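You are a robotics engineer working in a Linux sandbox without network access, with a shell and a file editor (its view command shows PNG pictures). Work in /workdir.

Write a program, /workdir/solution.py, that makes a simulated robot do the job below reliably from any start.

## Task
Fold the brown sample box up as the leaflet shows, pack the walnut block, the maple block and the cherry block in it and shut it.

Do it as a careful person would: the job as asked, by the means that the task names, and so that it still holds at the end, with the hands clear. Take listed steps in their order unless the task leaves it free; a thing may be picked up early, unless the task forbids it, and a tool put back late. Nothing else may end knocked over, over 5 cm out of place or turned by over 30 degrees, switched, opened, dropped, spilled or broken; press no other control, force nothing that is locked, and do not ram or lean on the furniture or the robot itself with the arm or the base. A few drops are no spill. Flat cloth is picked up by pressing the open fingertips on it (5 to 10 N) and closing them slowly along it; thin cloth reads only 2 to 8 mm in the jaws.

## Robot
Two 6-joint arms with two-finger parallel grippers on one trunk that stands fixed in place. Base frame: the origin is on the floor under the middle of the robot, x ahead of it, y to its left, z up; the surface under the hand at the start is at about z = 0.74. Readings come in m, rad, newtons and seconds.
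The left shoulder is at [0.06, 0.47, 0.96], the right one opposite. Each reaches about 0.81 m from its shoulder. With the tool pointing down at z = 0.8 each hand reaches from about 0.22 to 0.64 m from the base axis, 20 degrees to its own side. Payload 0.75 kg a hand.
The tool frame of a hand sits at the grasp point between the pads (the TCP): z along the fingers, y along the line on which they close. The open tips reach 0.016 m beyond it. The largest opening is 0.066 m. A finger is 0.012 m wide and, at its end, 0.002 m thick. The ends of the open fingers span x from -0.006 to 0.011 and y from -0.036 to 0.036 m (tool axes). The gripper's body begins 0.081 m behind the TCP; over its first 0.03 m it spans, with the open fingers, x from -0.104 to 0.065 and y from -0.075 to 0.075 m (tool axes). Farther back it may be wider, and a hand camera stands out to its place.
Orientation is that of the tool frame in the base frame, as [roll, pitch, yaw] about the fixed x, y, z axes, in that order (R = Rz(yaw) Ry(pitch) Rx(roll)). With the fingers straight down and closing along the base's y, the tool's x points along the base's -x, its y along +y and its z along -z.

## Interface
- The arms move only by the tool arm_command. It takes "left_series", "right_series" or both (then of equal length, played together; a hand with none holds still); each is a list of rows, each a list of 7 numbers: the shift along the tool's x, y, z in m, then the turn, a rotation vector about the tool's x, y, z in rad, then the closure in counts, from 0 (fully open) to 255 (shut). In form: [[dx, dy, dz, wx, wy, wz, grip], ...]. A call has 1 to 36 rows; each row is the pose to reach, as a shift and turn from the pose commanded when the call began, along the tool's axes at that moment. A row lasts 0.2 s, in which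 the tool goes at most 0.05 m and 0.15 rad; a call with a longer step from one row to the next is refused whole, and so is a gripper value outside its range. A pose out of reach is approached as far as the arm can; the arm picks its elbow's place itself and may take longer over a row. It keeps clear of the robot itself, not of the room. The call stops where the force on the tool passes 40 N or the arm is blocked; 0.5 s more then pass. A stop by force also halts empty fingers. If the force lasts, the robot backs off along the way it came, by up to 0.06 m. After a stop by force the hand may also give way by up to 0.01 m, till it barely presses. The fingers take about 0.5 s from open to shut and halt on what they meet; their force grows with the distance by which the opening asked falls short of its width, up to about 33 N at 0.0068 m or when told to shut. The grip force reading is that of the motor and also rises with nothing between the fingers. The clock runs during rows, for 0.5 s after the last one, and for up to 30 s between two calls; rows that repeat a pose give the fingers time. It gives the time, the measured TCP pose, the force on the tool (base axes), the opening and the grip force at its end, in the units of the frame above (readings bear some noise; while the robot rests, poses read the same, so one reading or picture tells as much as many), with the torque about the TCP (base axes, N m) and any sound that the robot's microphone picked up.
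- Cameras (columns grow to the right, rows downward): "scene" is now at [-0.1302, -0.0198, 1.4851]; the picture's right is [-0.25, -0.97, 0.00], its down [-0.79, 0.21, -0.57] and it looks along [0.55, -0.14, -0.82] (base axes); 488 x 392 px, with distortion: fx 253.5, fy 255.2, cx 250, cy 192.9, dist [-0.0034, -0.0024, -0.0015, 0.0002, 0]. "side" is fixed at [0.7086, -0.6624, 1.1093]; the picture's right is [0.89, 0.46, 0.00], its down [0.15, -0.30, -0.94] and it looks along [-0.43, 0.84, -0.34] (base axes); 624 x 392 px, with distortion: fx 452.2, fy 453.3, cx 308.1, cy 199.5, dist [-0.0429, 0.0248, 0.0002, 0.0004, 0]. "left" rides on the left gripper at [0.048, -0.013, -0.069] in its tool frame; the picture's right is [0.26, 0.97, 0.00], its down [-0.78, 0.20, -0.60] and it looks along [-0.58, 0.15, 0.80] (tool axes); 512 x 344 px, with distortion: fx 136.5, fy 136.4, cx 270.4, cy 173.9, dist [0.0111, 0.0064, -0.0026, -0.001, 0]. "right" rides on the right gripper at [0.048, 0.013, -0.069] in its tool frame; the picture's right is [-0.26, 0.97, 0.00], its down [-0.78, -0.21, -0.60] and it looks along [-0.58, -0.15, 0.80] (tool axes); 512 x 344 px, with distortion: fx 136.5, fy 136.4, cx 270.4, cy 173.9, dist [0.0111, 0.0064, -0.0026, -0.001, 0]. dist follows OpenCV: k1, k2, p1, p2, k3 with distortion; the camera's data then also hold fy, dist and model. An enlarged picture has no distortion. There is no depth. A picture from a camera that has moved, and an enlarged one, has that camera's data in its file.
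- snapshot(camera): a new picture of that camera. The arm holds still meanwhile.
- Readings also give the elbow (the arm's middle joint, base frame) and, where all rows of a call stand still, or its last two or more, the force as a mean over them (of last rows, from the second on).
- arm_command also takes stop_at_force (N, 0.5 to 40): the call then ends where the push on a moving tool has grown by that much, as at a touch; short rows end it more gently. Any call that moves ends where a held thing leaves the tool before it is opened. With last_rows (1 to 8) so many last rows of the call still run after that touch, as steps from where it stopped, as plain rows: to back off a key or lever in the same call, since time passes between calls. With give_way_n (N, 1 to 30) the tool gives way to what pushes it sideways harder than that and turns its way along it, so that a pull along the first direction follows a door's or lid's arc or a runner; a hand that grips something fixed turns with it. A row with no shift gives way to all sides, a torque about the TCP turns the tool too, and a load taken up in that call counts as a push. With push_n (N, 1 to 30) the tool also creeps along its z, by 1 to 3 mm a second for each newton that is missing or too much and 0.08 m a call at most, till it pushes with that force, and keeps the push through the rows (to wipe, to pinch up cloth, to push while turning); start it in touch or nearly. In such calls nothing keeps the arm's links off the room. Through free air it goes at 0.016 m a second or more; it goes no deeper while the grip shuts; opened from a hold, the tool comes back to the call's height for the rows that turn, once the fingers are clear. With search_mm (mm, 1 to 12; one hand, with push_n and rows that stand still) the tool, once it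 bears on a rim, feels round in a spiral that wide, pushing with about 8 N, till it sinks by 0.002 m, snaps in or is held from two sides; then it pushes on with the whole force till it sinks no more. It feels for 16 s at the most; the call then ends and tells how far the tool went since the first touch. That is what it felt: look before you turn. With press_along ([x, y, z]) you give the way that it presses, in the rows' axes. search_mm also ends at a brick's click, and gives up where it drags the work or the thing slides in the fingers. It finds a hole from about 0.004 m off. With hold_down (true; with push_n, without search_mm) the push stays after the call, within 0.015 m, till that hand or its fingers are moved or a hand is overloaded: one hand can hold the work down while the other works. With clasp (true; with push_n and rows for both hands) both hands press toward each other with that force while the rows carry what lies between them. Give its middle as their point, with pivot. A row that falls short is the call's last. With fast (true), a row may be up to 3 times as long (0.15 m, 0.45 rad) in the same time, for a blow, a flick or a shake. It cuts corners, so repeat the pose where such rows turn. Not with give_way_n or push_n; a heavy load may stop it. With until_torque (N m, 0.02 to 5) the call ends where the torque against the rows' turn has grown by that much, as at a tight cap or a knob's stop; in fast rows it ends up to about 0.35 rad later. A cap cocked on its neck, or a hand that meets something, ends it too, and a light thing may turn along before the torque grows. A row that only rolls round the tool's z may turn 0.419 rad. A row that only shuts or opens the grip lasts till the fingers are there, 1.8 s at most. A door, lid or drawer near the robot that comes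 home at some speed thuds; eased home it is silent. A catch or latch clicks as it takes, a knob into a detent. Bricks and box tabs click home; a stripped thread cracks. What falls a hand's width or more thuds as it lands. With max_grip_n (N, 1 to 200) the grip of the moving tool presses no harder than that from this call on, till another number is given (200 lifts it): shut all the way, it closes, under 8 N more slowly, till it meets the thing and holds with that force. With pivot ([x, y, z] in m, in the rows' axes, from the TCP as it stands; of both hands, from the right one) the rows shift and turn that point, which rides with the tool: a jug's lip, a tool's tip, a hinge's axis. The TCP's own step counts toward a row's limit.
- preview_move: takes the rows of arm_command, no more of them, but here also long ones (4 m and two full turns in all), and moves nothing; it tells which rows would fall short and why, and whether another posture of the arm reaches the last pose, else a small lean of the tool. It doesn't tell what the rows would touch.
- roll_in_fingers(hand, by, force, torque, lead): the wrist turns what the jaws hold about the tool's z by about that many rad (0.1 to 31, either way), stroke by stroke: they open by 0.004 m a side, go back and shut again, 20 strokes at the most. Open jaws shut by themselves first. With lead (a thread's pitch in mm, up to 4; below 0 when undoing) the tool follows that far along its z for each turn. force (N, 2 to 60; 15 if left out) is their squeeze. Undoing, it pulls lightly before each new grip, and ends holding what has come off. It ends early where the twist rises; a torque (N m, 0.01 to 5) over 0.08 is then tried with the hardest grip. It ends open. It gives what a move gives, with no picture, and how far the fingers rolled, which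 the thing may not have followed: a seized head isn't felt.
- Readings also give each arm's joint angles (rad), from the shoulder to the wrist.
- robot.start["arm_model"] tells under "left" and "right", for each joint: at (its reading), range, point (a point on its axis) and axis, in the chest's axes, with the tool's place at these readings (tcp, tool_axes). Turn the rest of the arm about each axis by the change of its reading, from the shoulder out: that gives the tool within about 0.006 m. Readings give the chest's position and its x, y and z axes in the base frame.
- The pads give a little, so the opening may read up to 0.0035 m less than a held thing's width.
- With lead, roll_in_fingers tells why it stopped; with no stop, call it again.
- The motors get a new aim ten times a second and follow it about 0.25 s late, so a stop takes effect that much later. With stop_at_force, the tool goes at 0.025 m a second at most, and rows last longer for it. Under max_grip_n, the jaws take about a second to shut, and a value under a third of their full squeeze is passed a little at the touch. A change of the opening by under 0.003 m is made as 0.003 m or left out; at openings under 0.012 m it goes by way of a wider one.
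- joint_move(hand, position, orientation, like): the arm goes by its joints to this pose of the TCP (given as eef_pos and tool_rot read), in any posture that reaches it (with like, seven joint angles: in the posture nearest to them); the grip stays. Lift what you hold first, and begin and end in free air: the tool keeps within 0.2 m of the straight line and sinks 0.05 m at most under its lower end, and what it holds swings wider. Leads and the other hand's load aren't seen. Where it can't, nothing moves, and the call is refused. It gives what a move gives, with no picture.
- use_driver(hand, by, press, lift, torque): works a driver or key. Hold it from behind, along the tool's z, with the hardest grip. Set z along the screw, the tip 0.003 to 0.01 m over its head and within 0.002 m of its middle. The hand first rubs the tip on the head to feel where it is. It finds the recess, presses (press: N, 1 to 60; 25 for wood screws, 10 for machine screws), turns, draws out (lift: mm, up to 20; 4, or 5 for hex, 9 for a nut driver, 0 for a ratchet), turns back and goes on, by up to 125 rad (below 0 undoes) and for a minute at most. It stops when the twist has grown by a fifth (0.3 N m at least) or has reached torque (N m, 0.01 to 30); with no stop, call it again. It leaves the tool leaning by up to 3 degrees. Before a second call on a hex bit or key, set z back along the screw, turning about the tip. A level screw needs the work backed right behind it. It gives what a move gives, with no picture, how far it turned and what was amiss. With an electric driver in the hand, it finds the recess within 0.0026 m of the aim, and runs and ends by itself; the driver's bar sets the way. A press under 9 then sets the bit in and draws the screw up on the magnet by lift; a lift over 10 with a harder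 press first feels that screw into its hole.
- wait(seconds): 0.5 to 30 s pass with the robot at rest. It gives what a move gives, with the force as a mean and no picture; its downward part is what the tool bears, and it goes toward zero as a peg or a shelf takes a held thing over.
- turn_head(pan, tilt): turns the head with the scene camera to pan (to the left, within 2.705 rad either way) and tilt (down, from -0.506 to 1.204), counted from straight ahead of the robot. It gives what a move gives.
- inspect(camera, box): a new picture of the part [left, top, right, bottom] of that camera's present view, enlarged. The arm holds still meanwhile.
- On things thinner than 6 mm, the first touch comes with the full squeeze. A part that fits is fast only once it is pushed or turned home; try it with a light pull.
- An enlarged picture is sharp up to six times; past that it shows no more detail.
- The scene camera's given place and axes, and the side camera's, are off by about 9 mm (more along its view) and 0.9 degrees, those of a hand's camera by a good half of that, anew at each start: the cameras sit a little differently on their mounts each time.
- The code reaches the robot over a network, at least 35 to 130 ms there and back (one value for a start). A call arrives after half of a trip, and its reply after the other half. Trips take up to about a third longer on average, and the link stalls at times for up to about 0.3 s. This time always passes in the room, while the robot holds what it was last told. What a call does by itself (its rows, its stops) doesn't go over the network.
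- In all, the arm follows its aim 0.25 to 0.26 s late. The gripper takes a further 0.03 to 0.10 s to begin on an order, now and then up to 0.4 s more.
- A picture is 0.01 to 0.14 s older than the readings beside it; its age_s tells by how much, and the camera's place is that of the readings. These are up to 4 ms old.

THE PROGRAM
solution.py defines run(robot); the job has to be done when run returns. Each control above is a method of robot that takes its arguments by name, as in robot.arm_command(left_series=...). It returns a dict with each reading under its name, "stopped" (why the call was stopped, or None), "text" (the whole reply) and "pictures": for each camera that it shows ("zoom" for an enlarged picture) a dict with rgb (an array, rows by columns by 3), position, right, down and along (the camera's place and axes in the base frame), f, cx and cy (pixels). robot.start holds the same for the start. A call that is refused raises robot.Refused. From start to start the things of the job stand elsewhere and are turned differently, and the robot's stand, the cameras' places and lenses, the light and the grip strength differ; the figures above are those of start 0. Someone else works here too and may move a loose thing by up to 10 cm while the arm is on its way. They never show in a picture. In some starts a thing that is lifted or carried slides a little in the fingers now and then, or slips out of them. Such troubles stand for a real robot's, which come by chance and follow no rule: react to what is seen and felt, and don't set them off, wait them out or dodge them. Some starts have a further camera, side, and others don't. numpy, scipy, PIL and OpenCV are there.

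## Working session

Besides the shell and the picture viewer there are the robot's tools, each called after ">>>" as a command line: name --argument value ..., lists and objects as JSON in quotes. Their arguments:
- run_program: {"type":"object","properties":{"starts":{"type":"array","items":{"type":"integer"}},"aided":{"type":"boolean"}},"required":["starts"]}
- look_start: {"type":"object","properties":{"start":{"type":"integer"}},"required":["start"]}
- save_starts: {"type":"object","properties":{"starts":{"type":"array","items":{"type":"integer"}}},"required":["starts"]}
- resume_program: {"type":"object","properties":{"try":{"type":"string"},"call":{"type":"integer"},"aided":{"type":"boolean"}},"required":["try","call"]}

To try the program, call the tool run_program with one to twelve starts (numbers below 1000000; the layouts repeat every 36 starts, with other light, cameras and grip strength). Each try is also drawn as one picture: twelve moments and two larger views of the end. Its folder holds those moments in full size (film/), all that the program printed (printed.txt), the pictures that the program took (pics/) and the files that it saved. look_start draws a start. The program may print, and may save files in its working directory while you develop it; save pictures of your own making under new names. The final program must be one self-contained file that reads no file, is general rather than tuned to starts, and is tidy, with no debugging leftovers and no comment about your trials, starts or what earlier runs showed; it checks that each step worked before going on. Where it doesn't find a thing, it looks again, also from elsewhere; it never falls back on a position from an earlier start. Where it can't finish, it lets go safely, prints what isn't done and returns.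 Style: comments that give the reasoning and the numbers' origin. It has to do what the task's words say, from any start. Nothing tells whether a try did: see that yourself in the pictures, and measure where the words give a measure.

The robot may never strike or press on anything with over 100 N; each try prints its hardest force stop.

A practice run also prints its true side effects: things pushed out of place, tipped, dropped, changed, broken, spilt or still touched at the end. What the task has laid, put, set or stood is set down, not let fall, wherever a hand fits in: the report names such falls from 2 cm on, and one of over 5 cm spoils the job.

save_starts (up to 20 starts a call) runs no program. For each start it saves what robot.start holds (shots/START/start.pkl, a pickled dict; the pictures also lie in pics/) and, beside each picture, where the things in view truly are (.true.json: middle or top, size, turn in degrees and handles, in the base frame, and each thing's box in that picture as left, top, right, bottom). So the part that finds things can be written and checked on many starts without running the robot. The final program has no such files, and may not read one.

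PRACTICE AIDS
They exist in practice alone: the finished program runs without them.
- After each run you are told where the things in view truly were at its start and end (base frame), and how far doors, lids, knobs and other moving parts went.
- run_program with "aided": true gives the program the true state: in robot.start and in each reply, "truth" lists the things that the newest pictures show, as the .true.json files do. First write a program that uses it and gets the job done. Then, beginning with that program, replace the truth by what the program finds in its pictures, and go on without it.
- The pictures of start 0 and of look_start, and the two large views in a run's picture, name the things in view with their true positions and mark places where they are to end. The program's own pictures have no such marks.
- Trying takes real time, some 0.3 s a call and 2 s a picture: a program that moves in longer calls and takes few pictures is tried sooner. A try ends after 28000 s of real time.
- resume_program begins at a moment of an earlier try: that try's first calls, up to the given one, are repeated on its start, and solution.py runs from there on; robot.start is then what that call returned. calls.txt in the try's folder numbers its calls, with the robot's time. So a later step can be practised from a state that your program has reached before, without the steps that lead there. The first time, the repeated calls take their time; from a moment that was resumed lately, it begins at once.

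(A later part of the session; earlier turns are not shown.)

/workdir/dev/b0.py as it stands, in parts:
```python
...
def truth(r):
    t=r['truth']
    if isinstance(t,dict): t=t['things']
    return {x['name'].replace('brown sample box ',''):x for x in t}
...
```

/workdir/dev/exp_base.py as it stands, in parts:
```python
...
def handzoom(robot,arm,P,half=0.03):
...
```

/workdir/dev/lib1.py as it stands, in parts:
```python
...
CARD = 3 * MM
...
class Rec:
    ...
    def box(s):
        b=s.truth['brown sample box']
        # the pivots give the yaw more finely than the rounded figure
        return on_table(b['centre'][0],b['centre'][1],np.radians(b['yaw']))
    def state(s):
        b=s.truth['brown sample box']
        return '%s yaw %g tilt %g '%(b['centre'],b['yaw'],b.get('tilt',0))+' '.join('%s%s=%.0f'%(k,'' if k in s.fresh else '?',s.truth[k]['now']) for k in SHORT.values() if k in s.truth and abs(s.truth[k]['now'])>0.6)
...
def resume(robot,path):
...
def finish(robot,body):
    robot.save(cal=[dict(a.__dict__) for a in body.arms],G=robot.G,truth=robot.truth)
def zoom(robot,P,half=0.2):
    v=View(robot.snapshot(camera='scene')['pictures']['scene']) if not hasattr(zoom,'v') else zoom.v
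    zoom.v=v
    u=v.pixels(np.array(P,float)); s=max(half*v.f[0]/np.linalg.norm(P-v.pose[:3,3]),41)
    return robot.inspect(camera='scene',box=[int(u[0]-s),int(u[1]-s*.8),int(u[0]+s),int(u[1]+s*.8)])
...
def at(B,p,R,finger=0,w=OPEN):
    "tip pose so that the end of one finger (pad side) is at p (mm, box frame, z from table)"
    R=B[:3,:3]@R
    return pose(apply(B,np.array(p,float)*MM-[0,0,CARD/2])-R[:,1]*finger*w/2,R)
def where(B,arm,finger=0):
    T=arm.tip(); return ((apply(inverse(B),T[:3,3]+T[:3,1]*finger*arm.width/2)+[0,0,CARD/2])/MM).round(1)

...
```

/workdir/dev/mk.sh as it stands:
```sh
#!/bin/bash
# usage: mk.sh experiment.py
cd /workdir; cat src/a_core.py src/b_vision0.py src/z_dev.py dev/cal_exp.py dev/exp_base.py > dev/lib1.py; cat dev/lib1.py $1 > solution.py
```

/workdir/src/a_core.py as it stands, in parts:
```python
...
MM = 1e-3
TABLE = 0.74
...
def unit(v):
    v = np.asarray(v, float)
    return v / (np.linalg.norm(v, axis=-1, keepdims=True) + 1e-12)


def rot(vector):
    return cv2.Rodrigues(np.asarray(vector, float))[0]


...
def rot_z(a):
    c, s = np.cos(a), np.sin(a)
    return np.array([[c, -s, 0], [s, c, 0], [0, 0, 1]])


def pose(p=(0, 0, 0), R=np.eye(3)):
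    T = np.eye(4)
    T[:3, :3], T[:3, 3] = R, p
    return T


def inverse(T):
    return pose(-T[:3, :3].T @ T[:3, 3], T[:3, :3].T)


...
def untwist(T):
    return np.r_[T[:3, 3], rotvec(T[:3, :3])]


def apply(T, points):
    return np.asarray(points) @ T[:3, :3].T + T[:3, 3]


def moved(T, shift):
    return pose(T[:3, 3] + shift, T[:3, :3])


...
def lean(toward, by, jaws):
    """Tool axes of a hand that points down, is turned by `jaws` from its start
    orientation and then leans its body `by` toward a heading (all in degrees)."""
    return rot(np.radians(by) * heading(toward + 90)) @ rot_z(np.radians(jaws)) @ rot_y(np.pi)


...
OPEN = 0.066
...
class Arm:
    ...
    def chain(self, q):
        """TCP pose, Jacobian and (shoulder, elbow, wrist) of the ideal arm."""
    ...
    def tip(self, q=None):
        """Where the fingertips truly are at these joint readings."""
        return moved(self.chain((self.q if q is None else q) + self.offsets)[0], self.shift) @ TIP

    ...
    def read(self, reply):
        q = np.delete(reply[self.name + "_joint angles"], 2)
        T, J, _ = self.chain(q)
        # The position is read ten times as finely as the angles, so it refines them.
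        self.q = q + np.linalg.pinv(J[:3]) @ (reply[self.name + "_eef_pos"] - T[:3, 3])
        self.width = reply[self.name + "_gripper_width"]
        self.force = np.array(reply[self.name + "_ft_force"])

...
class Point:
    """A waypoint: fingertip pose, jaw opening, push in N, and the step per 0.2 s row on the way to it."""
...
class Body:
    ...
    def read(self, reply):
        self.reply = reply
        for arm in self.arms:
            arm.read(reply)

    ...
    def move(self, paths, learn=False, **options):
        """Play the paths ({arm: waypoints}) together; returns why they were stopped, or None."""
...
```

>>> resume_program --try "007_start1" --call 36 --aided true

```text
start 1: the program ran to its end; ended at 93 s after 20 calls; force stops 0; side effects: sample box lid is still touched; picture: runs/012_start1/film.png
truly, at the start (base frame, m): brown sample box middle [0.334, -0.082, 0.741], turned 2.0 degrees; walnut block middle [0.494, 0.182, 0.749], turned 78.0 degrees; brown sample box inside top [0.334, -0.081, 0.743], turned 2.0 degrees; maple block middle [0.54, -0.078, 0.749], turned 50.0 degrees; cherry block middle [0.526, -0.229, 0.749], turned 152.0 degrees; brown sample box back wall middle [0.33, 0.022, 0.741], turned to -0.0 degrees (shut 90.0, open 0.0); brown sample box lid middle [0.327, 0.121, 0.741], turned to 0.0 degrees (shut 90.0, open 0.0); brown sample box right back ear middle [0.434, 0.025, 0.741], turned to 0.0 degrees (shut 90.0, open 0.0); brown sample box right lid wing middle [0.421, 0.127, 0.741], turned to 0.0 degrees (shut 90.0, open 0.0); brown sample box left lid wing middle [0.233, 0.121, 0.741], turned to 0.0 degrees (shut 90.0, open 0.0); brown sample box left back ear middle [0.226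, 0.018, 0.741], turned to 0.0 degrees (shut 90.0, open 0.0); brown sample box lid flap middle [0.324, 0.215, 0.741], turned to 0.0 degrees (shut 90.0, open 0.0); brown sample box right side middle [0.438, -0.079, 0.741], turned to 0.0 degrees (shut 90.0, open 0.0); brown sample box left side middle [0.23, -0.086, 0.741], turned to 0.0 degrees (shut 90.0, open 0.0); brown sample box front wall middle [0.337, -0.187, 0.741], turned to -0.0 degrees (shut 90.0, open 0.0); brown sample box wall top middle [0.338, -0.212, 0.741], turned to -0.0 degrees (shut 90.0, open 0.0)
truly, at the end (base frame, m): brown sample box middle [0.334, -0.082, 0.742], turned 2.0 degrees; walnut block middle [0.494, 0.182, 0.749], turned 78.0 degrees; brown sample box inside top [0.334, -0.081, 0.743], turned 2.0 degrees; maple block middle [0.54, -0.078, 0.749], turned 50.0 degrees; cherry block middle [0.526, -0.229, 0.749], turned 152.0 degrees; brown sample box back wall middle [0.331, 0.022, 0.741], turned to -0.0 degrees (shut 90.0, open 0.0); brown sample box lid middle [0.328, 0.121, 0.741], turned to 0.0 degrees (shut 90.0, open 0.0); brown sample box lid flap middle [0.325, 0.215, 0.741], turned to -0.0 degrees (shut 90.0, open 0.0); brown sample box left back ear middle [0.227, 0.018, 0.742], turned to -0.0 degrees (shut 90.0, open 0.0); brown sample box left lid wing middle [0.233, 0.121, 0.742], turned to 0.1 degrees (shut 90.0, open 0.0); brown sample box right back ear middle [0.434, 0.024, 0.742], turned to -0.0 degrees (shut 90.0, open 0.0); brown sample box right lid wing middle [0.422, 0.126, 0.742], turned to 0.1 degrees (shut 90.0, open 0.0); brown sample box left side middle [0.229, -0.085, 0.742], turned to 0.0 degrees (shut 90.0, open 0.0); brown sample box right side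 middle [0.438, -0.079, 0.742], turned to -0.0 degrees (shut 90.0, open 0.0); brown sample box front wall middle [0.337, -0.187, 0.742], turned to 0.0 degrees (shut 90.0, open 0.0); brown sample box left front ear middle [0.233, -0.192, 0.741], turned to 0.0 degrees (shut 90.0, open 0.0)
truly, parts that move: brown sample box back wall turns from 90 (shut) to 0 (open) degrees: -0 at the start, -0 to -0 on the way, -0 at the end; brown sample box lid turns from 90 (shut) to 0 (open) degrees: 0 at the start, 0 to 0 on the way, 0 at the end; brown sample box right back ear turns from 90 (shut) to 0 (open) degrees: 0 at the start, 0 to 0 on the way, -0 at the end; brown sample box right lid wing turns from 90 (shut) to 0 (open) degrees: 0 at the start, 0 to 0.1 on the way, 0.1 at the end; brown sample box left lid wing turns from 90 (shut) to 0 (open) degrees: 0 at the start, 0 to 0.1 on the way, 0.1 at the end; brown sample box left back ear turns from 90 (shut) to 0 (open) degrees: 0 at the start, 0 to 0 on the way, -0 at the end; brown sample box lid flap turns from 90 (shut) to 0 (open) degrees: 0 at the start, 0 to 9.2 on the way, -0 at the end; brown sample box right side turns from 90 (shut) to 0 (open) degrees: 0 at the start, 0 to 0 on the way, -0 at the end
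hold [ -1.  150.6   6.3] [ -9.7 -16.6  21.8] [0.334, -0.082, 0.742] yaw 2 tilt 0 
in [  1.8 315.4   1.2] [-7.  17.9  9. ] [ -0.8 150.5   6.2] [0.334, -0.082, 0.742] yaw 2 tilt 0  -0.0
10 [  2.5 314.6   6.9] [  7.9   8.7 -13.4] [ -0.5 150.3   6.2] [0.334, -0.083, 0.742] yaw 2 tilt 0 flap=9 9.2
20 [ -1.6 303.5  18.4] [-0.5  1.1 -9.2] [ -0.5 150.5   6.3] [0.334, -0.083, 0.742] yaw 2 tilt 0  -0.0
30 [ -2.4 302.8  21.5] [-1.9  1.6 -8.9] [ -0.5 150.5   6.3] [0.334, -0.083, 0.742] yaw 2 tilt 0  -0.0
45 [ -3.8 299.4  27. ] [-1.8  1.6 -8.3] [ -0.5 150.5   6.3] [0.334, -0.083, 0.742] yaw 2 tilt 0  -0.0
off [  0.6 313.   35.2] [ 9.1 -6.9 -9.6] [ -0.5 150.5   6.3] [0.334, -0.083, 0.742] yaw 2 tilt 0  -0.0
wait 2 -0.0
wait 10 -0.0
real s 41 calls 20
```

```bash
cd /workdir; cat > dev/e3.py <<'E'
def run(robot):
    robot,body,G=resume(robot,'/workdir/runs/007_start1/log.pkl')
    L,R=body.arms
    try:
        robot.turn_head(pan=0.0,tilt=1.0)
        B=G@robot.box(); P=apply(B,[0,0.2,0.03])
        Rh=lean(-100,35,80)
        body.move({R:[Point(at(B,(0,60,40),Rh),opening=0.0,step=0.035,by_joints=True),Point(at(B,(0,60,7),Rh),step=0.008),Point(at(B,(0,60,6),Rh),push=(0,0,-12),step=0.008)]})
        print('hold',where(B,R),R.force,robot.state())
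        Rl=lean(90,35,0); f=1
        def arc(th,rho,N=0,V=0,step=0.002):
            c,s=np.cos(np.radians(th)),np.sin(np.radians(th))
            return Point(at(B,(0,81.5+rho*c+0.5*s,1.5+rho*s-0.5*c),Rl,f),push=B[:3,:3]@np.array([0,-N*c-V*s,-N*s+V*c]),step=step)
        def rep(t):
            zoom(robot,P,0.2); print(t,where(B,L,f),L.force,robot.state(),[robot.truth[k]['now'] for k in('bw','lid','flap')])
        body.move({L:[Point(at(B,(0,322,30),Rl,f),step=0.035,by_joints=True),Point(at(B,(0,322,5),Rl,f),step=0.006),arc(0,238),arc(0,234),arc(0,234,7)]})
        rep('in')
        last=0
        for th in (2,5,10,15,22,30,40):
            body.move({L:[arc(t,234,7,0.5,0.004) for t in np.linspace(last,th,4)[1:]]}); rep(th); last=th
        body.move({L:[arc(40,255,step=0.005)]}); rep('off')
        for t in (2,10):
            robot.wait(seconds=t); rep(t)
    except Exception: traceback.print_exc()
    finish(robot,body)
E
bash dev/mk.sh dev/e3.py
```

```text
(no output)
```

>>> resume_program --try "007_start1" --call 36 --aided true

```text
start 1: the program ran to its end; ended at 102 s after 25 calls; force stops 0; side effects: sample box is still touched; picture: runs/013_start1/film.png
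truly, at the start (base frame, m): brown sample box middle [0.334, -0.082, 0.741], turned 2.0 degrees; walnut block middle [0.494, 0.182, 0.749], turned 78.0 degrees; brown sample box inside top [0.334, -0.081, 0.743], turned 2.0 degrees; maple block middle [0.54, -0.078, 0.749], turned 50.0 degrees; cherry block middle [0.526, -0.229, 0.749], turned 152.0 degrees; brown sample box back wall middle [0.33, 0.022, 0.741], turned to -0.0 degrees (shut 90.0, open 0.0); brown sample box lid middle [0.327, 0.121, 0.741], turned to 0.0 degrees (shut 90.0, open 0.0); brown sample box right back ear middle [0.434, 0.025, 0.741], turned to 0.0 degrees (shut 90.0, open 0.0); brown sample box right lid wing middle [0.421, 0.127, 0.741], turned to 0.0 degrees (shut 90.0, open 0.0); brown sample box left lid wing middle [0.233, 0.121, 0.741], turned to 0.0 degrees (shut 90.0, open 0.0); brown sample box left back ear middle [0.226, 0.018, 0.741], turned to 0.0 degrees (shut 90.0, open 0.0); brown sample box lid flap middle [0.324, 0.215, 0.741], turned to 0.0 degrees (shut 90.0, open 0.0); brown sample box right side middle [0.438, -0.079, 0.741], turned to 0.0 degrees (shut 90.0, open 0.0); brown sample box left side middle [0.23, -0.086, 0.741], turned to 0.0 degrees (shut 90.0, open 0.0); brown sample box front wall middle [0.337, -0.187, 0.741], turned to -0.0 degrees (shut 90.0, open 0.0); brown sample box wall top middle [0.338, -0.212, 0.741], turned to -0.0 degrees (shut 90.0, open 0.0)
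truly, at the end (base frame, m): brown sample box middle [0.335, -0.081, 0.741], turned 2.0 degrees; walnut block middle [0.494, 0.182, 0.749], turned 78.0 degrees; brown sample box inside top [0.335, -0.08, 0.743], turned 2.0 degrees; maple block middle [0.54, -0.078, 0.749], turned 50.0 degrees; cherry block middle [0.526, -0.229, 0.749], turned 152.0 degrees; brown sample box back wall middle [0.332, 0.023, 0.741], turned to 0.0 degrees (shut 90.0, open 0.0); brown sample box left back ear middle [0.228, 0.019, 0.742], turned to 0.0 degrees (shut 90.0, open 0.0); brown sample box left side middle [0.231, -0.084, 0.742], turned to 0.0 degrees (shut 90.0, open 0.0); brown sample box right back ear middle [0.436, 0.025, 0.742], turned to 0.0 degrees (shut 90.0, open 0.0); brown sample box right side middle [0.439, -0.079, 0.742], turned to 0.0 degrees (shut 90.0, open 0.0); brown sample box lid middle [0.329, 0.122, 0.741], turned to -0.0 degrees (shut 90.0, open 0.0); brown sample box front wall middle [0.338, -0.186, 0.741], turned to -0.0 degrees (shut 90.0, open 0.0); brown sample box left lid wing middle [0.235, 0.122, 0.742], turned to 0.0 degrees (shut 90.0, open 0.0); brown sample box right lid wing middle [0.423, 0.127, 0.742], turned to 0.0 degrees (shut 90.0, open 0.0); brown sample box wall top middle [0.338, -0.212, 0.741], turned to -0.0 degrees (shut 90.0, open 0.0); brown sample box left front ear middle [0.234, -0.191, 0.742], turned to 0.0 degrees (shut 90.0, open 0.0)
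truly, parts that move: brown sample box back wall turns from 90 (shut) to 0 (open) degrees: -0 at the start, -0 to 0.3 on the way, 0 at the end; brown sample box lid turns from 90 (shut) to 0 (open) degrees: 0 at the start, 0 to 1.9 on the way, -0 at the end; brown sample box right back ear turns from 90 (shut) to 0 (open) degrees: 0 at the start, 0 to 0 on the way, 0 at the end; brown sample box right lid wing turns from 90 (shut) to 0 (open) degrees: 0 at the start, 0 to 0 on the way, 0 at the end; brown sample box left lid wing turns from 90 (shut) to 0 (open) degrees: 0 at the start, 0 to 0 on the way, 0 at the end; brown sample box left back ear turns from 90 (shut) to 0 (open) degrees: 0 at the start, 0 to 0 on the way, 0 at the end; brown sample box lid flap turns from 90 (shut) to 0 (open) degrees: 0 at the start, 0 to 0.1 on the way, 0.1 at the end; brown sample box right side turns from 90 (shut) to 0 (open) degrees: 0 at the start, 0 to 0 on the way, 0 at the end
hold [ 1.  60.8  6.6] [ -9.7 -12.   20.4] [0.334, -0.082, 0.741] yaw 2 tilt 0 
in [  1.5 316.2   1.3] [-8.9 16.6  7.9] [0.334, -0.082, 0.741] yaw 2 tilt 0  [0.0, -0.0, -0.0]
2 [  2.4 315.7   8.2] [  7.7   4.3 -11.4] [0.334, -0.082, 0.741] yaw 2 tilt 0 lid=2 [0.3, 1.9, -0.0]
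5 [ -3.6 310.8  22.6] [-0.4  1.8 -9. ] [0.334, -0.082, 0.741] yaw 2 tilt 0  [0.0, -0.0, 0.1]
10 [ -0.6 306.   44.4] [-2.6  1.7 -9.3] [0.335, -0.082, 0.741] yaw 2 tilt 0  [0.0, -0.0, 0.1]
15 [ -1.6 302.5  63.5] [-2.2  1.5 -8.8] [0.335, -0.082, 0.741] yaw 2 tilt 0  [0.0, -0.0, 0.1]
22 [ -1.3 295.   90.3] [-1.1  0.2 -9.7] [0.335, -0.082, 0.741] yaw 2 tilt 0  [0.0, -0.0, 0.1]
30 [ -1.4 281.4 118.4] [ -1.    0.7 -10.4] [0.335, -0.082, 0.741] yaw 2 tilt 0  [0.0, -0.0, 0.1]
40 [ -2.3 258.9 149.9] [-0.7  2.  -9.8] [0.335, -0.082, 0.741] yaw 2 tilt 0  [0.0, -0.0, 0.1]
off [ -0.9 277.7 165.3] [12.1 -9.8 -3. ] [0.335, -0.082, 0.741] yaw 2 tilt 0  [0.0, -0.0, 0.1]
2 [ -0.9 277.7 165.3] [12.1 -9.8 -3. ] [0.335, -0.082, 0.741] yaw 2 tilt 0  [0.0, -0.0, 0.1]
10 [ -0.9 277.7 165.3] [12.1 -9.8 -3. ] [0.335, -0.081, 0.741] yaw 2 tilt 0  [0.0, -0.0, 0.1]
real s 53 calls 25
```

```bash
cd /workdir; cat > dev/e3.py <<'E'
def run(robot):
    robot,body,G=resume(robot,'/workdir/runs/007_start1/log.pkl')
    L,R=body.arms
    try:
        robot.turn_head(pan=0.0,tilt=1.0)
        B=G@robot.box(); P=apply(B,[0,0.2,0.03])
        Rh=lean(-100,35,80)
        body.move({R:[Point(at(B,(0,60,40),Rh),opening=0.0,step=0.035,by_joints=True),Point(at(B,(0,60,7),Rh),step=0.008),Point(at(B,(0,60,6),Rh),push=(0,0,-12),step=0.008)]})
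        Rl=lean(90,35,0); f=1
        def arc(th,rho,N=0,V=0,step=0.002):
            c,s=np.cos(np.radians(th)),np.sin(np.radians(th))
            return Point(at(B,(0,81.5+rho*c+0.5*s,1.5+rho*s-0.5*c),Rl,f),push=B[:3,:3]@np.array([0,-N*c-V*s,-N*s+V*c]),step=step)
        def rep(t):
            zoom(robot,P,0.2); print(t,where(B,L,f),L.force,L.way.round(1),((L.aim-L.q)*1e3).round(),[robot.truth[k]['now'] for k in('bw','lid','flap')])
        body.move({L:[Point(at(B,(0,322,30),Rl,f),step=0.035,by_joints=True),Point(at(B,(0,322,5),Rl,f),step=0.006),arc(0,238),arc(0,234),arc(0,234,7)]})
        rep('in')
        for th in (1,1.5,2,2.4,2.8,3.2,3.6,4,4.5,5,6,8,11):
            body.move({L:[arc(th,234,7,0.5,0.002)]}); rep(th)
            if th>2 and robot.truth['lid']['now']<0.3: break
    except Exception: traceback.print_exc()
    finish(robot,body)
E
bash dev/mk.sh dev/e3.py
```

```text
(no output)
```

>>> resume_program --try "007_start1" --call 36 --aided true

```text
start 1: the program ran to its end; ended at 85 s after 29 calls; force stops 0; side effects: sample box is still touched; picture: runs/014_start1/film.png
truly, at the start (base frame, m): brown sample box middle [0.334, -0.082, 0.741], turned 2.0 degrees; walnut block middle [0.494, 0.182, 0.749], turned 78.0 degrees; brown sample box inside top [0.334, -0.081, 0.743], turned 2.0 degrees; maple block middle [0.54, -0.078, 0.749], turned 50.0 degrees; cherry block middle [0.526, -0.229, 0.749], turned 152.0 degrees; brown sample box back wall middle [0.33, 0.022, 0.741], turned to -0.0 degrees (shut 90.0, open 0.0); brown sample box lid middle [0.327, 0.121, 0.741], turned to 0.0 degrees (shut 90.0, open 0.0); brown sample box right back ear middle [0.434, 0.025, 0.741], turned to 0.0 degrees (shut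 90.0, open 0.0); brown sample box right lid wing middle [0.421, 0.127, 0.741], turned to 0.0 degrees (shut 90.0, open 0.0); brown sample box left lid wing middle [0.233, 0.121, 0.741], turned to 0.0 degrees (shut 90.0, open 0.0); brown sample box left back ear middle [0.226, 0.018, 0.741], turned to 0.0 degrees (shut 90.0, open 0.0); brown sample box lid flap middle [0.324, 0.215, 0.741], turned to 0.0 degrees (shut 90.0, open 0.0); brown sample box right side middle [0.438, -0.079, 0.741], turned to 0.0 degrees (shut 90.0, open 0.0); brown sample box left side middle [0.23, -0.086, 0.741], turned to 0.0 degrees (shut 90.0, open 0.0); brown sample box front wall middle [0.337, -0.187, 0.741], turned to -0.0 degrees (shut 90.0, open 0.0); brown sample box wall top middle [0.338, -0.212, 0.741], turned to -0.0 degrees (shut 90.0, open 0.0)
truly, at the end (base frame, m): brown sample box middle [0.335, -0.082, 0.741], turned 2.0 degrees; walnut block middle [0.494, 0.182, 0.749], turned 78.0 degrees; brown sample box inside top [0.335, -0.081, 0.743], turned 2.0 degrees; maple block middle [0.54, -0.078, 0.749], turned 50.0 degrees; cherry block middle [0.526, -0.229, 0.749], turned 152.0 degrees; brown sample box back wall middle [0.332, 0.022, 0.741], turned to 0.0 degrees (shut 90.0, open 0.0); brown sample box lid flap middle [0.327, 0.215, 0.742], turned to 0.4 degrees (shut 90.0, open 0.0); brown sample box lid middle [0.329, 0.121, 0.742], turned to -0.0 degrees (shut 90.0, open 0.0); brown sample box left back ear middle [0.228, 0.019, 0.742], turned to 0.0 degrees (shut 90.0, open 0.0); brown sample box left side middle [0.231, -0.085, 0.742], turned to 0.0 degrees (shut 90.0, open 0.0); brown sample box right back ear middle [0.436, 0.024, 0.742], turned to 0.0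 degrees (shut 90.0, open 0.0); brown sample box right side middle [0.439, -0.079, 0.742], turned to 0.0 degrees (shut 90.0, open 0.0); brown sample box left lid wing middle [0.235, 0.121, 0.742], turned to -0.0 degrees (shut 90.0, open 0.0); brown sample box right lid wing middle [0.423, 0.126, 0.742], turned to -0.0 degrees (shut 90.0, open 0.0); brown sample box front wall middle [0.338, -0.186, 0.742], turned to 0.0 degrees (shut 90.0, open 0.0); brown sample box wall top middle [0.338, -0.212, 0.742], turned to -0.0 degrees (shut 90.0, open 0.0)
truly, parts that move: brown sample box back wall turns from 90 (shut) to 0 (open) degrees: -0 at the start, -0 to 2.6 on the way, 0 at the end; brown sample box lid turns from 90 (shut) to 0 (open) degrees: 0 at the start, 0 to 4.4 on the way, -0 at the end; brown sample box right back ear turns from 90 (shut) to 0 (open) degrees: 0 at the start, 0 to 0 on the way, 0 at the end; brown sample box right lid wing turns from 90 (shut) to 0 (open) degrees: 0 at the start, 0 to 0 on the way, -0 at the end; brown sample box left lid wing turns from 90 (shut) to 0 (open) degrees: 0 at the start, 0 to 0 on the way, -0 at the end; brown sample box left back ear turns from 90 (shut) to 0 (open) degrees: 0 at the start, 0 to 0 on the way, 0 at the end; brown sample box lid flap turns from 90 (shut) to 0 (open) degrees: 0 at the start, 0 to 0.4 on the way, 0.4 at the end; brown sample box right side turns from 90 (shut) to 0 (open) degrees: 0 at the start, 0 to 0 on the way, 0 at the end
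in [  1.5 316.2   1.3] [-8.9 16.6  7.9] [ 1.  1. -1.  1. -1.  1.] [ 17.  -3. -16.  20.   5. -12.] [0.0, -0.0, -0.0]
1 [  2.6 315.7   5.9] [  1.9   6.7 -10.2] [ 1.  -1.  -0.3 -1.   0.6  1. ] [ 17. -38.  -8.  11.  11.   0.] [0.3, 1.1, -0.0]
1.5 [  3.1 315.6   6.7] [  7.2   7.1 -11.3] [ 1. -1. -0. -1.  1.  1.] [ 17. -42.  -4.   4.  14.  11.] [0.3, 1.4, -0.0]
2 [  3.1 315.9   8.8] [ 10.7   5.9 -11.1] [ 1.  -1.   0.2 -1.   1.   1. ] [ 17. -41.  -6.  -6.  16.  23.] [0.4, 1.8, -0.0]
2.4 [  1.1 315.6  11.7] [ 7.7  5.8 -7.6] [ 1.  -1.   0.3 -1.   1.   1. ] [ 15. -36.  -4.  15.  10.  -0.] [1.0, 1.9, -0.0]
2.8 [  1.2 315.5  11.7] [  9.2   4.  -10.9] [ 1.  -1.   0.4 -1.   1.   1. ] [ 15. -42.  -3.   5.  11.  13.] [1.0, 1.9, -0.0]
3.2 [  1.1 315.1  13.1] [  8.8   3.  -11.6] [ 1.  -1.   0.5 -1.   1.   1. ] [ 15. -43.  -2.   2.  10.  16.] [1.0, 2.4, -0.0]
3.6 [  1.5 315.1  15.2] [  9.9   4.4 -10.8] [ 1.  -1.   0.5 -1.   1.   1. ] [ 16. -41.  -3.   0.  11.  18.] [1.0, 3.0, -0.0]
4 [  1.6 315.2  17.1] [ 6.3  5.2 -9.9] [ 1.  -1.   0.5 -1.   1.   1. ] [ 17. -40.  -3.  -1.  10.  15.] [1.3, 3.2, 0.0]
4.5 [  1.6 314.8  19.2] [  8.6   4.5 -10.5] [ 1.  -1.   0.4 -1.   1.   1. ] [ 17. -40.  -5.  -4.  10.  18.] [1.4, 3.6, 0.2]
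5 [  1.6 314.7  21.3] [  7.4   3.7 -10.3] [ 1.  -1.   0.3 -1.   1.   1. ] [ 17. -40.  -6.  -5.  10.  19.] [1.7, 3.8, 0.2]
6 [  1.5 314.1  26.9] [ 3.3  6.2 -9.8] [ 1.  -1.  -0.2 -1.   1.   1. ] [ 17. -34. -10.   0.   8.  13.] [2.6, 4.4, 0.4]
8 [ -0.9 307.1  36.1] [-3.7  1.2 -9.2] [ 1. -1. -1. -1.  1.  1.] [  1. -35. -12.  -5.   5.   5.] [0.0, -0.0, 0.4]
real s 33 calls 29
```

```bash
cd /workdir; cat >> dev/exp_base.py <<'E'
def raw(body,arm,aim,n=1,**o):
    back=inverse(arm.chain(arm.aim)[0]); rows=[untwist(back@arm.chain(arm.aim+(aim-arm.aim)*(k+1)/n)[0]).tolist()+[int(round(255*(1-arm.opening/OPEN)))] for k in range(n)]
    body.read(body.robot.arm_command(**{arm.name+'_series':rows},**o)); arm.aim=aim.copy()
def show(tag,body,arm):
    T,J,P=arm.chain(arm.q); Jw=np.cross(J[3:,:3].T,P[2]-P[[0,0,1]]); M=np.array(body.reply[arm.name+'_torque'])
    print(tag,((arm.aim-arm.q)*1e3).round(0).astype(int),'z %.1f'%((arm.tip()[2,3]-TABLE)*1e3),(Jw@arm.force).round(1),(J[3:].T@M)[3:].round(2))
E
cat > dev/e2.py <<'E'
def run(robot):
    robot,body,G=resume(robot,'/workdir/runs/007_start1/log.pkl')
    L,R=body.arms
    try:
        T=pose([0.40,0.33,TABLE+0.10],lean(0,0,0))
        body.move({L:[Point(T,opening=0,step=0.035,by_joints=True),Point(moved(T,[0,0,-0.02]),step=0.003)]})
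        show('free',body,L)
        for n in (1,1,1,10,36): raw(body,L,L.aim,n); show('zero%d'%n,body,L)
        for d,n in ((1,1),(1,1),(1,1),(1,10),(10,10),(10,1),(100,36),(-100,36),(100,4),(-100,4)):
            a=L.aim.copy(); a[0]+=d*1e-3; raw(body,L,a,n); show('waist%d/%d'%(d,n),body,L)
        for k in range(2): body.read(robot.wait(seconds=2)); show('wait',body,L)
    except Exception: traceback.print_exc()
    finish(robot,body)
E
bash dev/mk.sh dev/e2.py
```

```text
(no output)
```

>>> resume_program --try "007_start1" --call 36 --aided true

```text
start 1: the program ran to its end; ended at 108 s after 18 calls; force stops 0; side effects: none; picture: runs/015_start1/film.png
truly, at the start (base frame, m): brown sample box middle [0.334, -0.082, 0.741], turned 2.0 degrees; walnut block middle [0.494, 0.182, 0.749], turned 78.0 degrees; brown sample box inside top [0.334, -0.081, 0.743], turned 2.0 degrees; maple block middle [0.54, -0.078, 0.749], turned 50.0 degrees; cherry block middle [0.526, -0.229, 0.749], turned 152.0 degrees; brown sample box back wall middle [0.33, 0.022, 0.741], turned to -0.0 degrees (shut 90.0, open 0.0); brown sample box lid middle [0.327, 0.121, 0.741], turned to 0.0 degrees (shut 90.0, open 0.0); brown sample box right back ear middle [0.434, 0.025, 0.741], turned to 0.0 degrees (shut 90.0, open 0.0); brown sample box right lid wing middle [0.421, 0.127, 0.741], turned to 0.0 degrees (shut 90.0, open 0.0); brown sample box left lid wing middle [0.233, 0.121, 0.741], turned to 0.0 degrees (shut 90.0, open 0.0); brown sample box left back ear middle [0.226, 0.018, 0.741], turned to 0.0 degrees (shut 90.0, open 0.0); brown sample box lid flap middle [0.324, 0.215, 0.741], turned to 0.0 degrees (shut 90.0, open 0.0);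 brown sample box right side middle [0.438, -0.079, 0.741], turned to 0.0 degrees (shut 90.0, open 0.0); brown sample box left side middle [0.23, -0.086, 0.741], turned to 0.0 degrees (shut 90.0, open 0.0); brown sample box front wall middle [0.337, -0.187, 0.741], turned to -0.0 degrees (shut 90.0, open 0.0); brown sample box wall top middle [0.338, -0.212, 0.741], turned to -0.0 degrees (shut 90.0, open 0.0)
truly, at the end (base frame, m): brown sample box middle [0.334, -0.082, 0.741], turned 2.0 degrees; walnut block middle [0.494, 0.182, 0.749], turned 78.0 degrees; brown sample box inside top [0.334, -0.081, 0.743], turned 2.0 degrees; maple block middle [0.54, -0.078, 0.749], turned 50.0 degrees; cherry block middle [0.526, -0.229, 0.749], turned 152.0 degrees; brown sample box lid flap middle [0.324, 0.215, 0.741], turned to 0.0 degrees (shut 90.0, open 0.0); brown sample box right lid wing middle [0.421, 0.127, 0.741], turned to 0.0 degrees (shut 90.0, open 0.0); brown sample box lid middle [0.327, 0.121, 0.741], turned to 0.0 degrees (shut 90.0, open 0.0); brown sample box left lid wing middle [0.233, 0.121, 0.741], turned to 0.0 degrees (shut 90.0, open 0.0); brown sample box right back ear middle [0.434, 0.025, 0.741], turned to 0.0 degrees (shut 90.0, open 0.0); brown sample box back wall middle [0.33, 0.022, 0.741], turned to -0.0 degrees (shut 90.0, open 0.0); brown sample box inner wall middle [0.339, -0.238, 0.741], turned to 0.0 degrees (shut 90.0, open 0.0); brown sample box wall top middle [0.338, -0.212, 0.741], turned to -0.0 degrees (shut 90.0, open 0.0); brown sample box front wall middle [0.337, -0.187, 0.741], turned to -0.0 degrees (shut 90.0, open 0.0); brown sample box left back ear middle [0.226, 0.018, 0.741], turned to 0.0 degrees (shut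 90.0, open 0.0); brown sample box left front ear middle [0.233, -0.192, 0.741], turned to -0.0 degrees (shut 90.0, open 0.0)
truly, parts that move: brown sample box back wall turns from 90 (shut) to 0 (open) degrees: -0 at the start, -0 to -0 on the way, -0 at the end; brown sample box lid turns from 90 (shut) to 0 (open) degrees: 0 at the start, 0 to 0 on the way, 0 at the end; brown sample box right back ear turns from 90 (shut) to 0 (open) degrees: 0 at the start, 0 to 0 on the way, 0 at the end; brown sample box right lid wing turns from 90 (shut) to 0 (open) degrees: 0 at the start, 0 to 0 on the way, 0 at the end; brown sample box left lid wing turns from 90 (shut) to 0 (open) degrees: 0 at the start, 0 to 0 on the way, 0 at the end; brown sample box left back ear turns from 90 (shut) to 0 (open) degrees: 0 at the start, 0 to 0 on the way, 0 at the end; brown sample box lid flap turns from 90 (shut) to 0 (open) degrees: 0 at the start, 0 to 0 on the way, 0 at the end; brown sample box right side turns from 90 (shut) to 0 (open) degrees: 0 at the start, 0 to 0 on the way, 0 at the end
free [ 4 -2  2  0 -8  8] z 79.1 [ 0.2 -1.6 -1.7] [-0.12  0.43 -0.08]
zero1 [ 4 -3  2  0 -7  8] z 78.6 [-0.  -2.  -1.8] [-0.11  0.37 -0.07]
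zero1 [ 4 -3  2  0 -7  8] z 78.6 [ 0.1 -2.1 -1.7] [-0.1   0.4  -0.04]
zero1 [ 4 -3  2  0 -7  8] z 78.6 [ 0.2 -2.4 -1.7] [-0.11  0.37 -0.07]
zero10 [ 4 -3  2  0 -7  8] z 78.6 [-0.2 -2.3 -1.7] [-0.14  0.38 -0.1 ]
zero36 [ 4 -3  2  0 -7  8] z 78.6 [-0.3 -2.1 -1.5] [-0.09  0.38 -0.07]
waist1/1 [ 5 -3  2  0 -7  8] z 78.6 [-0.1 -2.1 -1.5] [-0.1   0.39 -0.08]
waist1/1 [ 5 -3  2  0 -7  8] z 78.6 [-0.1 -1.5 -1.2] [-0.12  0.24 -0.07]
waist1/1 [ 6 -4  2  0 -7  8] z 78.4 [-0.4 -1.8 -1.5] [-0.1   0.24 -0.09]
waist1/10 [ 4 -4  2  0 -7  8] z 78.5 [ 0.  -1.6 -1.1] [-0.08  0.22 -0.07]
waist10/10 [ 0 -6  2  1 -5  1] z 77.6 [-0.8 -1.3 -1.9] [0.08 0.38 0.  ]
waist10/1 [ 1 -6  1  1 -2 -2] z 77.5 [-0.2 -1.6 -2. ] [0.11 0.4  0.08]
waist100/36 [ 7 -7 -4 -3 -2  3] z 75.8 [-0.6 -0.9 -0. ] [-0.11 -0.08 -0.05]
waist-100/36 [ 0 -8 -3 -4 -2  7] z 75.8 [ 0.4 -0.8  0.8] [-0.1  -0.16 -0.05]
waist100/4 [ 4 -8 -4 -1 -1  1] z 75.5 [-0.6 -0.6  1.1] [ 0.08 -0.35  0.02]
waist-100/4 [-4 -9 -3  0 -4  3] z 75.5 [ 0.7 -1.  -0.5] [-0.03  0.23  0.01]
wait [-2 -9 -2  0  0  3] z 75.4 [ 0.  -0.6 -1. ] [-0.07  0.36 -0.06]
wait [-2 -9 -2  0  0  3] z 75.4 [ 0.3 -0.8 -1. ] [-0.04  0.38 -0.02]
real s 26 calls 18
```

```bash
cd /workdir; cat >> dev/exp_base.py <<'E'
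def jaws(body,arm,w,n=2,**o):
    arm.opening=w; raw(body,arm,arm.aim,n,**o)
E
cat > dev/e3.py <<'E'
def run(robot):
    robot,body,G=resume(robot,'/workdir/runs/007_start1/log.pkl')
    L,R=body.arms
    try:
        robot.turn_head(pan=0.0,tilt=1.0)
        B=G@robot.box(); P=apply(B,[0,0.31,0.01])
        Rh=lean(-110,30,70)
        body.move({R:[Point(at(B,(0,150,40),Rh),opening=0.0,step=0.035,by_joints=True),Point(at(B,(0,150,7),Rh),step=0.008),Point(at(B,(0,150,6),Rh),push=(0,0,-16),step=0.008)]})
        Rl=lean(90,52,0); f=1
        def rep(t):
            handzoom(robot,L,P,0.05); print(t,L.width,where(B,L,f),L.force,body.reply['left_gripper_force'],where(B,R),robot.state(),robot.truth['flap']['now'])
        body.move({L:[Point(at(B,(0,322,30),Rl,f),step=0.035,by_joints=True),Point(at(B,(0,322,5),Rl,f),step=0.006),Point(at(B,(0,319,1),Rl,f),step=0.002),Point(at(B,(0,315.5,1),Rl,f),step=0.002,push=(0,-5,-2))]})
        rep('in')
        for w in (60,54,48,42,36,30,24,18,13):
            jaws(body,L,w*MM); rep(w)
            if body.reply['stopped'] or (w<50 and robot.truth['flap']['now']<1): break
        body.move({L:[Point(moved(L.tip(L.planned),[0,0.02,0.01]),step=0.005)]}); rep('off')
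        for t in (2,10):
            robot.wait(seconds=t); zoom(robot,P,0.1); print('wait',t,robot.truth['flap']['now'])
    except Exception: traceback.print_exc()
    finish(robot,body)
E
bash dev/mk.sh dev/e3.py
```

```text
(no output)
```

>>> resume_program --try "007_start1" --call 36 --aided true

```text
start 1: the program ran to its end; ended at 98 s after 30 calls; force stops 0; side effects: sample box lid is still touched; picture: runs/016_start1/film.png
truly, at the start (base frame, m): brown sample box middle [0.334, -0.082, 0.741], turned 2.0 degrees; walnut block middle [0.494, 0.182, 0.749], turned 78.0 degrees; brown sample box inside top [0.334, -0.081, 0.743], turned 2.0 degrees; maple block middle [0.54, -0.078, 0.749], turned 50.0 degrees; cherry block middle [0.526, -0.229, 0.749], turned 152.0 degrees; brown sample box back wall middle [0.33, 0.022, 0.741], turned to -0.0 degrees (shut 90.0, open 0.0); brown sample box lid middle [0.327, 0.121, 0.741], turned to 0.0 degrees (shut 90.0, open 0.0); brown sample box right back ear middle [0.434, 0.025, 0.741], turned to 0.0 degrees (shut 90.0, open 0.0); brown sample box right lid wing middle [0.421, 0.127, 0.741], turned to 0.0 degrees (shut 90.0, open 0.0); brown sample box left lid wing middle [0.233, 0.121, 0.741], turned to 0.0 degrees (shut 90.0, open 0.0); brown sample box left back ear middle [0.226, 0.018, 0.741], turned to 0.0 degrees (shut 90.0, open 0.0); brown sample box lid flap middle [0.324, 0.215, 0.741], turned to 0.0 degrees (shut 90.0, open 0.0); brown sample box right side middle [0.438, -0.079, 0.741], turned to 0.0 degrees (shut 90.0, open 0.0); brown sample box left side middle [0.23, -0.086, 0.741], turned to 0.0 degrees (shut 90.0, open 0.0); brown sample box front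 wall middle [0.337, -0.187, 0.741], turned to -0.0 degrees (shut 90.0, open 0.0); brown sample box wall top middle [0.338, -0.212, 0.741], turned to -0.0 degrees (shut 90.0, open 0.0)
truly, at the end (base frame, m): brown sample box middle [0.335, -0.086, 0.742], turned 2.0 degrees; walnut block middle [0.494, 0.182, 0.749], turned 78.0 degrees; brown sample box inside top [0.335, -0.084, 0.743], turned 2.0 degrees; maple block middle [0.54, -0.078, 0.749], turned 50.0 degrees; cherry block middle [0.526, -0.229, 0.749], turned 152.0 degrees; brown sample box back wall middle [0.333, 0.019, 0.742], turned to -0.1 degrees (shut 90.0, open 0.0); brown sample box lid flap middle [0.327, 0.212, 0.743], turned to 6.0 degrees (shut 90.0, open 0.0); brown sample box lid middle [0.33, 0.118, 0.741], turned to 0.1 degrees (shut 90.0, open 0.0); brown sample box left lid wing middle [0.236, 0.118, 0.742], turned to 0.2 degrees (shut 90.0, open 0.0); brown sample box left back ear middle [0.229, 0.015, 0.742], turned to 0.0 degrees (shut 90.0, open 0.0); brown sample box right lid wing middle [0.424, 0.123, 0.742], turned to 0.2 degrees (shut 90.0, open 0.0); brown sample box right back ear middle [0.437, 0.021, 0.742], turned to -0.0 degrees (shut 90.0, open 0.0); brown sample box left side middle [0.231, -0.088, 0.742], turned to -0.0 degrees (shut 90.0, open 0.0); brown sample box right side middle [0.44, -0.083, 0.742], turned to -0.0 degrees (shut 90.0, open 0.0); brown sample box front wall middle [0.338, -0.19, 0.742], turned to 0.0 degrees (shut 90.0, open 0.0); brown sample box left front ear middle [0.234, -0.195, 0.742], turned to 0.0 degrees (shut 90.0, open 0.0)
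truly, parts that move: brown sample box back wall turns from 90 (shut) to 0 (open) degrees: -0 at the start, -0.1 to -0 on the way, -0.1 at the end; brown sample box lid turns from 90 (shut) to 0 (open) degrees: 0 at the start, 0 to 0.1 on the way, 0.1 at the end; brown sample box right back ear turns from 90 (shut) to 0 (open) degrees: 0 at the start, 0 to 0 on the way, -0 at the end; brown sample box right lid wing turns from 90 (shut) to 0 (open) degrees: 0 at the start, 0 to 0.2 on the way, 0.2 at the end; brown sample box left lid wing turns from 90 (shut) to 0 (open) degrees: 0 at the start, 0 to 0.2 on the way, 0.2 at the end; brown sample box left back ear turns from 90 (shut) to 0 (open) degrees: 0 at the start, 0 to 0 on the way, 0 at the end; brown sample box lid flap turns from 90 (shut) to 0 (open) degrees: 0 at the start, 0 to 21.1 on the way, 6 at the end; brown sample box right side turns from 90 (shut) to 0 (open) degrees: 0 at the start, 0 to 0 on the way, -0 at the end
in 0.066 [  2.5 315.8   1.6] [-8.  11.4  9.4] 0.1 [ -0.3 151.    6.3] [0.334, -0.082, 0.742] yaw 2 tilt 0  -0.0
60 0.0607 [  2.5 315.6   1.9] [-7.  10.6  4.8] 2.0 [ -0.3 150.9   6.3] [0.334, -0.082, 0.742] yaw 2 tilt 0  0.1
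54 0.0552 [  3.1 315.8   3.3] [-8.5 11.4  7.5] 3.7 [ -0.3 150.8   6.3] [0.334, -0.082, 0.742] yaw 2 tilt 0 flap=1 0.7
48 0.0499 [  3.5 315.2   4.5] [-6.2 17.5  7.6] 5.0 [ -0.  150.6   6.2] [0.334, -0.083, 0.742] yaw 2 tilt 0 flap=3 2.7
42 0.0439 [  3.7 314.9   5.2] [-5.9 17.8  8. ] 5.5 [  0.3 150.5   6. ] [0.334, -0.083, 0.742] yaw 2 tilt 0 flap=4 3.8
36 0.0384 [  4.3 314.    7. ] [-7.5 20.6  7. ] 7.1 [  0.5 150.2   6. ] [0.334, -0.083, 0.742] yaw 2 tilt 0 flap=7 6.7
30 0.0329 [  5.  313.3   8.9] [-7.9 23.8  7.9] 6.5 [  0.7 149.7   6.1] [0.334, -0.084, 0.742] yaw 2 tilt 0 flap=10 9.6
24 0.0262 [  5.3 312.2  11.3] [-5.7 23.2  4.9] 6.2 [  1.2 149.3   6.1] [0.335, -0.085, 0.742] yaw 2 tilt 0 flap=13 13.1
18 0.0205 [  6.2 310.7  13.5] [-4.3 23.3  8.3] 5.5 [  1.8 149.    6.2] [0.335, -0.085, 0.742] yaw 2 tilt 0 flap=17 17.2
13 0.0145 [  6.4 309.3  15.7] [-6.7 25.7  5.9] 5.0 [  2.2 148.7   6.2] [0.335, -0.086, 0.742] yaw 2 tilt 0 flap=21 21.1
off 0.0124 [  1.1 318.3  33.5] [  9.2  -3.9 -11.8] 0.1 [  2.2 149.    6.2] [0.335, -0.086, 0.742] yaw 2 tilt 0 flap=6 6.0
wait 2 6.0
wait 10 6.0
real s 52 calls 30
```

```bash
cd /workdir
cat >> dev/exp_base.py <<'E'
def frame(B,p,head):
    "panel frame: origin on the table below the crease, x outward"
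    return moved(B,[0,0,-CARD/2])@pose(np.r_[p,0]*MM,rot_z(np.radians(head)))
def span(F,inner,outer,f,side=0):
    "tip pose with toes at inner and outer (u,w in mm); f=+1: tool y points outward"
    a,b=np.array([inner[0],0,inner[1]])*MM,np.array([outer[0],0,outer[1]])*MM
    y=unit(b-a); z=np.array([y[2],0,-y[0]]); Rm=rot(y*np.radians(side))@np.column_stack([np.cross(f*y,z),f*y,z])
    return F@pose((a+b)/2,Rm),np.linalg.norm(b-a)
def toes(F,arm,f):
    T=inverse(F)@arm.tip(); return [((T[:3,3]+T[:3,1]*f*s*arm.width/2)/MM).round(1) for s in(-1,1)]
E
cat > dev/e4.py <<'E'
def run(robot):
    robot,body,G=resume(robot,'/workdir/runs/007_start1/log.pkl')
    L,R=body.arms
    try:
        robot.turn_head(pan=0.0,tilt=1.0)
        B=G@robot.box(); F=frame(B,(81.5,-20),0); P=apply(F,[0.03,0,0.01]); f=-1
        def rep(t):
            zoom(robot,P,0.1); print(t,R.width,*toes(F,R,f),R.force,body.reply['right_gripper_force'],robot.state())
        T,w=span(F,(-17,3),(49,0.6),f)
        body.move({R:[Point(moved(T,[0,0,0.03]),step=0.035,by_joints=True),Point(moved(T,[0,0,0.003]),step=0.006),Point(T,step=0.002,push=(0,0,-17))]})
        rep('down')
        T,w=span(F,(-17,3),(45,0.6),f)
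        body.move({R:[Point(T,opening=0.0,push=(0,0,-17),dwell=3)]},max_grip_n=10)
        rep('grip')
        last=0
        for th in (10,20,35,50,65):
            pts=[Point(span(F,(-17,3),(45*np.cos(t),0.6+45*np.sin(t)),f)[0],push=(0,0,-17),step=0.004) for t in np.radians(np.linspace(last,th,3)[1:])]
            body.move({R:pts}); rep(th); last=th
            if body.reply['stopped'] or robot.truth['sF']['now']<1: break
        T=R.tip(R.planned)
        body.move({R:[Point(T,opening=OPEN,dwell=2),Point(moved(T,-0.03*T[:3,2]),step=0.008)]}); rep('off')
    except Exception: traceback.print_exc()
    finish(robot,body)
E
bash dev/mk.sh dev/e4.py
```

```text
(no output)
```

>>> resume_program --try "007_start1" --call 36 --aided true

```text
start 1: the program ran to its end; ended at 79 s after 18 calls; force stops 0; side effects: none; picture: runs/017_start1/film.png
truly, at the start (base frame, m): brown sample box middle [0.334, -0.082, 0.741], turned 2.0 degrees; walnut block middle [0.494, 0.182, 0.749], turned 78.0 degrees; brown sample box inside top [0.334, -0.081, 0.743], turned 2.0 degrees; maple block middle [0.54, -0.078, 0.749], turned 50.0 degrees; cherry block middle [0.526, -0.229, 0.749], turned 152.0 degrees; brown sample box back wall middle [0.33, 0.022, 0.741], turned to -0.0 degrees (shut 90.0, open 0.0); brown sample box lid middle [0.327, 0.121, 0.741], turned to 0.0 degrees (shut 90.0, open 0.0); brown sample box right back ear middle [0.434, 0.025, 0.741], turned to 0.0 degrees (shut 90.0, open 0.0); brown sample box right lid wing middle [0.421, 0.127, 0.741], turned to 0.0 degrees (shut 90.0, open 0.0); brown sample box left lid wing middle [0.233, 0.121, 0.741], turned to 0.0 degrees (shut 90.0, open 0.0); brown sample box left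 back ear middle [0.226, 0.018, 0.741], turned to 0.0 degrees (shut 90.0, open 0.0); brown sample box lid flap middle [0.324, 0.215, 0.741], turned to 0.0 degrees (shut 90.0, open 0.0); brown sample box right side middle [0.438, -0.079, 0.741], turned to 0.0 degrees (shut 90.0, open 0.0); brown sample box left side middle [0.23, -0.086, 0.741], turned to 0.0 degrees (shut 90.0, open 0.0); brown sample box front wall middle [0.337, -0.187, 0.741], turned to -0.0 degrees (shut 90.0, open 0.0); brown sample box wall top middle [0.338, -0.212, 0.741], turned to -0.0 degrees (shut 90.0, open 0.0)
truly, at the end (base frame, m): brown sample box middle [0.322, -0.08, 0.742], turned 0.0 degrees; walnut block middle [0.494, 0.182, 0.749], turned 78.0 degrees; brown sample box inside top [0.322, -0.078, 0.743], turned 0.0 degrees; maple block middle [0.54, -0.078, 0.749], turned 50.0 degrees; cherry block middle [0.526, -0.229, 0.749], turned 152.0 degrees; brown sample box right side middle [0.426, -0.079, 0.747], turned to 12.9 degrees (shut 90.0, open 0.0); brown sample box right front ear middle [0.426, -0.186, 0.747], turned to 0.0 degrees (shut 90.0, open 0.0); brown sample box front wall middle [0.322, -0.184, 0.742], turned to 0.1 degrees (shut 90.0, open 0.0); brown sample box wall top middle [0.323, -0.21, 0.742], turned to -0.0 degrees (shut 90.0, open 0.0); brown sample box right back ear middle [0.425, 0.024, 0.746], turned to 0.0 degrees (shut 90.0, open 0.0); brown sample box back wall middle [0.321, 0.025, 0.742], turned to -0.0 degrees (shut 90.0, open 0.0); brown sample box inner wall middle [0.323, -0.235, 0.742], turned to -0.0 degrees (shut 90.0, open 0.0); brown sample box left side middle [0.218, -0.08, 0.742], turned to 0.0 degrees (shut 90.0, open 0.0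); brown sample box left front ear middle [0.218, -0.187, 0.742], turned to 0.0 degrees (shut 90.0, open 0.0); brown sample box left back ear middle [0.218, 0.023, 0.742], turned to 0.0 degrees (shut 90.0, open 0.0); brown sample box right lid wing middle [0.415, 0.127, 0.742], turned to 0.0 degrees (shut 90.0, open 0.0)
truly, parts that move: brown sample box back wall turns from 90 (shut) to 0 (open) degrees: -0 at the start, -0 to -0 on the way, -0 at the end; brown sample box lid turns from 90 (shut) to 0 (open) degrees: 0 at the start, 0 to 0 on the way, 0 at the end; brown sample box right back ear turns from 90 (shut) to 0 (open) degrees: 0 at the start, 0 to 0 on the way, 0 at the end; brown sample box right lid wing turns from 90 (shut) to 0 (open) degrees: 0 at the start, 0 to 0 on the way, 0 at the end; brown sample box left lid wing turns from 90 (shut) to 0 (open) degrees: 0 at the start, 0 to 0 on the way, 0 at the end; brown sample box left back ear turns from 90 (shut) to 0 (open) degrees: 0 at the start, 0 to 0 on the way, 0 at the end; brown sample box lid flap turns from 90 (shut) to 0 (open) degrees: 0 at the start, 0 to 0 on the way, 0 at the end; brown sample box right side turns from 90 (shut) to 0 (open) degrees: 0 at the start, 0 to 22 on the way, 12.9 at the end
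down 0.066 [-20.   -0.6   2.6] [45.9 -0.5 -0.4] [-3.2 -2.8 22. ] 0.0 [0.334, -0.082, 0.741] yaw 2 tilt 0 
grip 0.0649 [-19.4  -0.5   2.5] [45.4 -0.5 -0.3] [14.9 12.9  7.2] 8.0 [0.334, -0.082, 0.741] yaw 2 tilt 0 
10 0.0644 [-19.6  -0.5   2.4] [44.6 -0.5  8.2] [13.8 12.   6.9] 8.0 [0.334, -0.082, 0.741] yaw 2 tilt 0 sF=11
20 0.0635 [-19.5  -0.4   2.7] [42.6 -0.4 16.4] [7.8 8.  7. ] 9.1 [0.334, -0.082, 0.741] yaw 2 tilt 0 sF=22
35 0.0557 [-16.6  -1.2   3.4] [34.5 -1.1 25.5] [9.3 8.3 1.3] 0.1 [0.332, -0.083, 0.742] yaw 2 tilt 0 sF=13
50 0.0193 [-8.9 -3.1  4.9] [ 7.2 -3.  15.6] [ 4.7  6.3 -1.9] 0.1 [0.337, -0.083, 0.742] yaw 2 tilt 0 sF=13
65 0.0 [-5.6 -7.6  3.7] [-5.6 -7.6  3.7] [3.7 2.9 5.7] 8.3 [0.336, -0.084, 0.741] yaw 2 tilt 0 sF=13
off 0.066 [-44.7  -2.4  17.1] [ 0.9 -2.5 64.8] [ 7.5 11.  -9.8] 0.0 [0.322, -0.08, 0.742] yaw 0 tilt 0 sF=13
real s 28 calls 18
```

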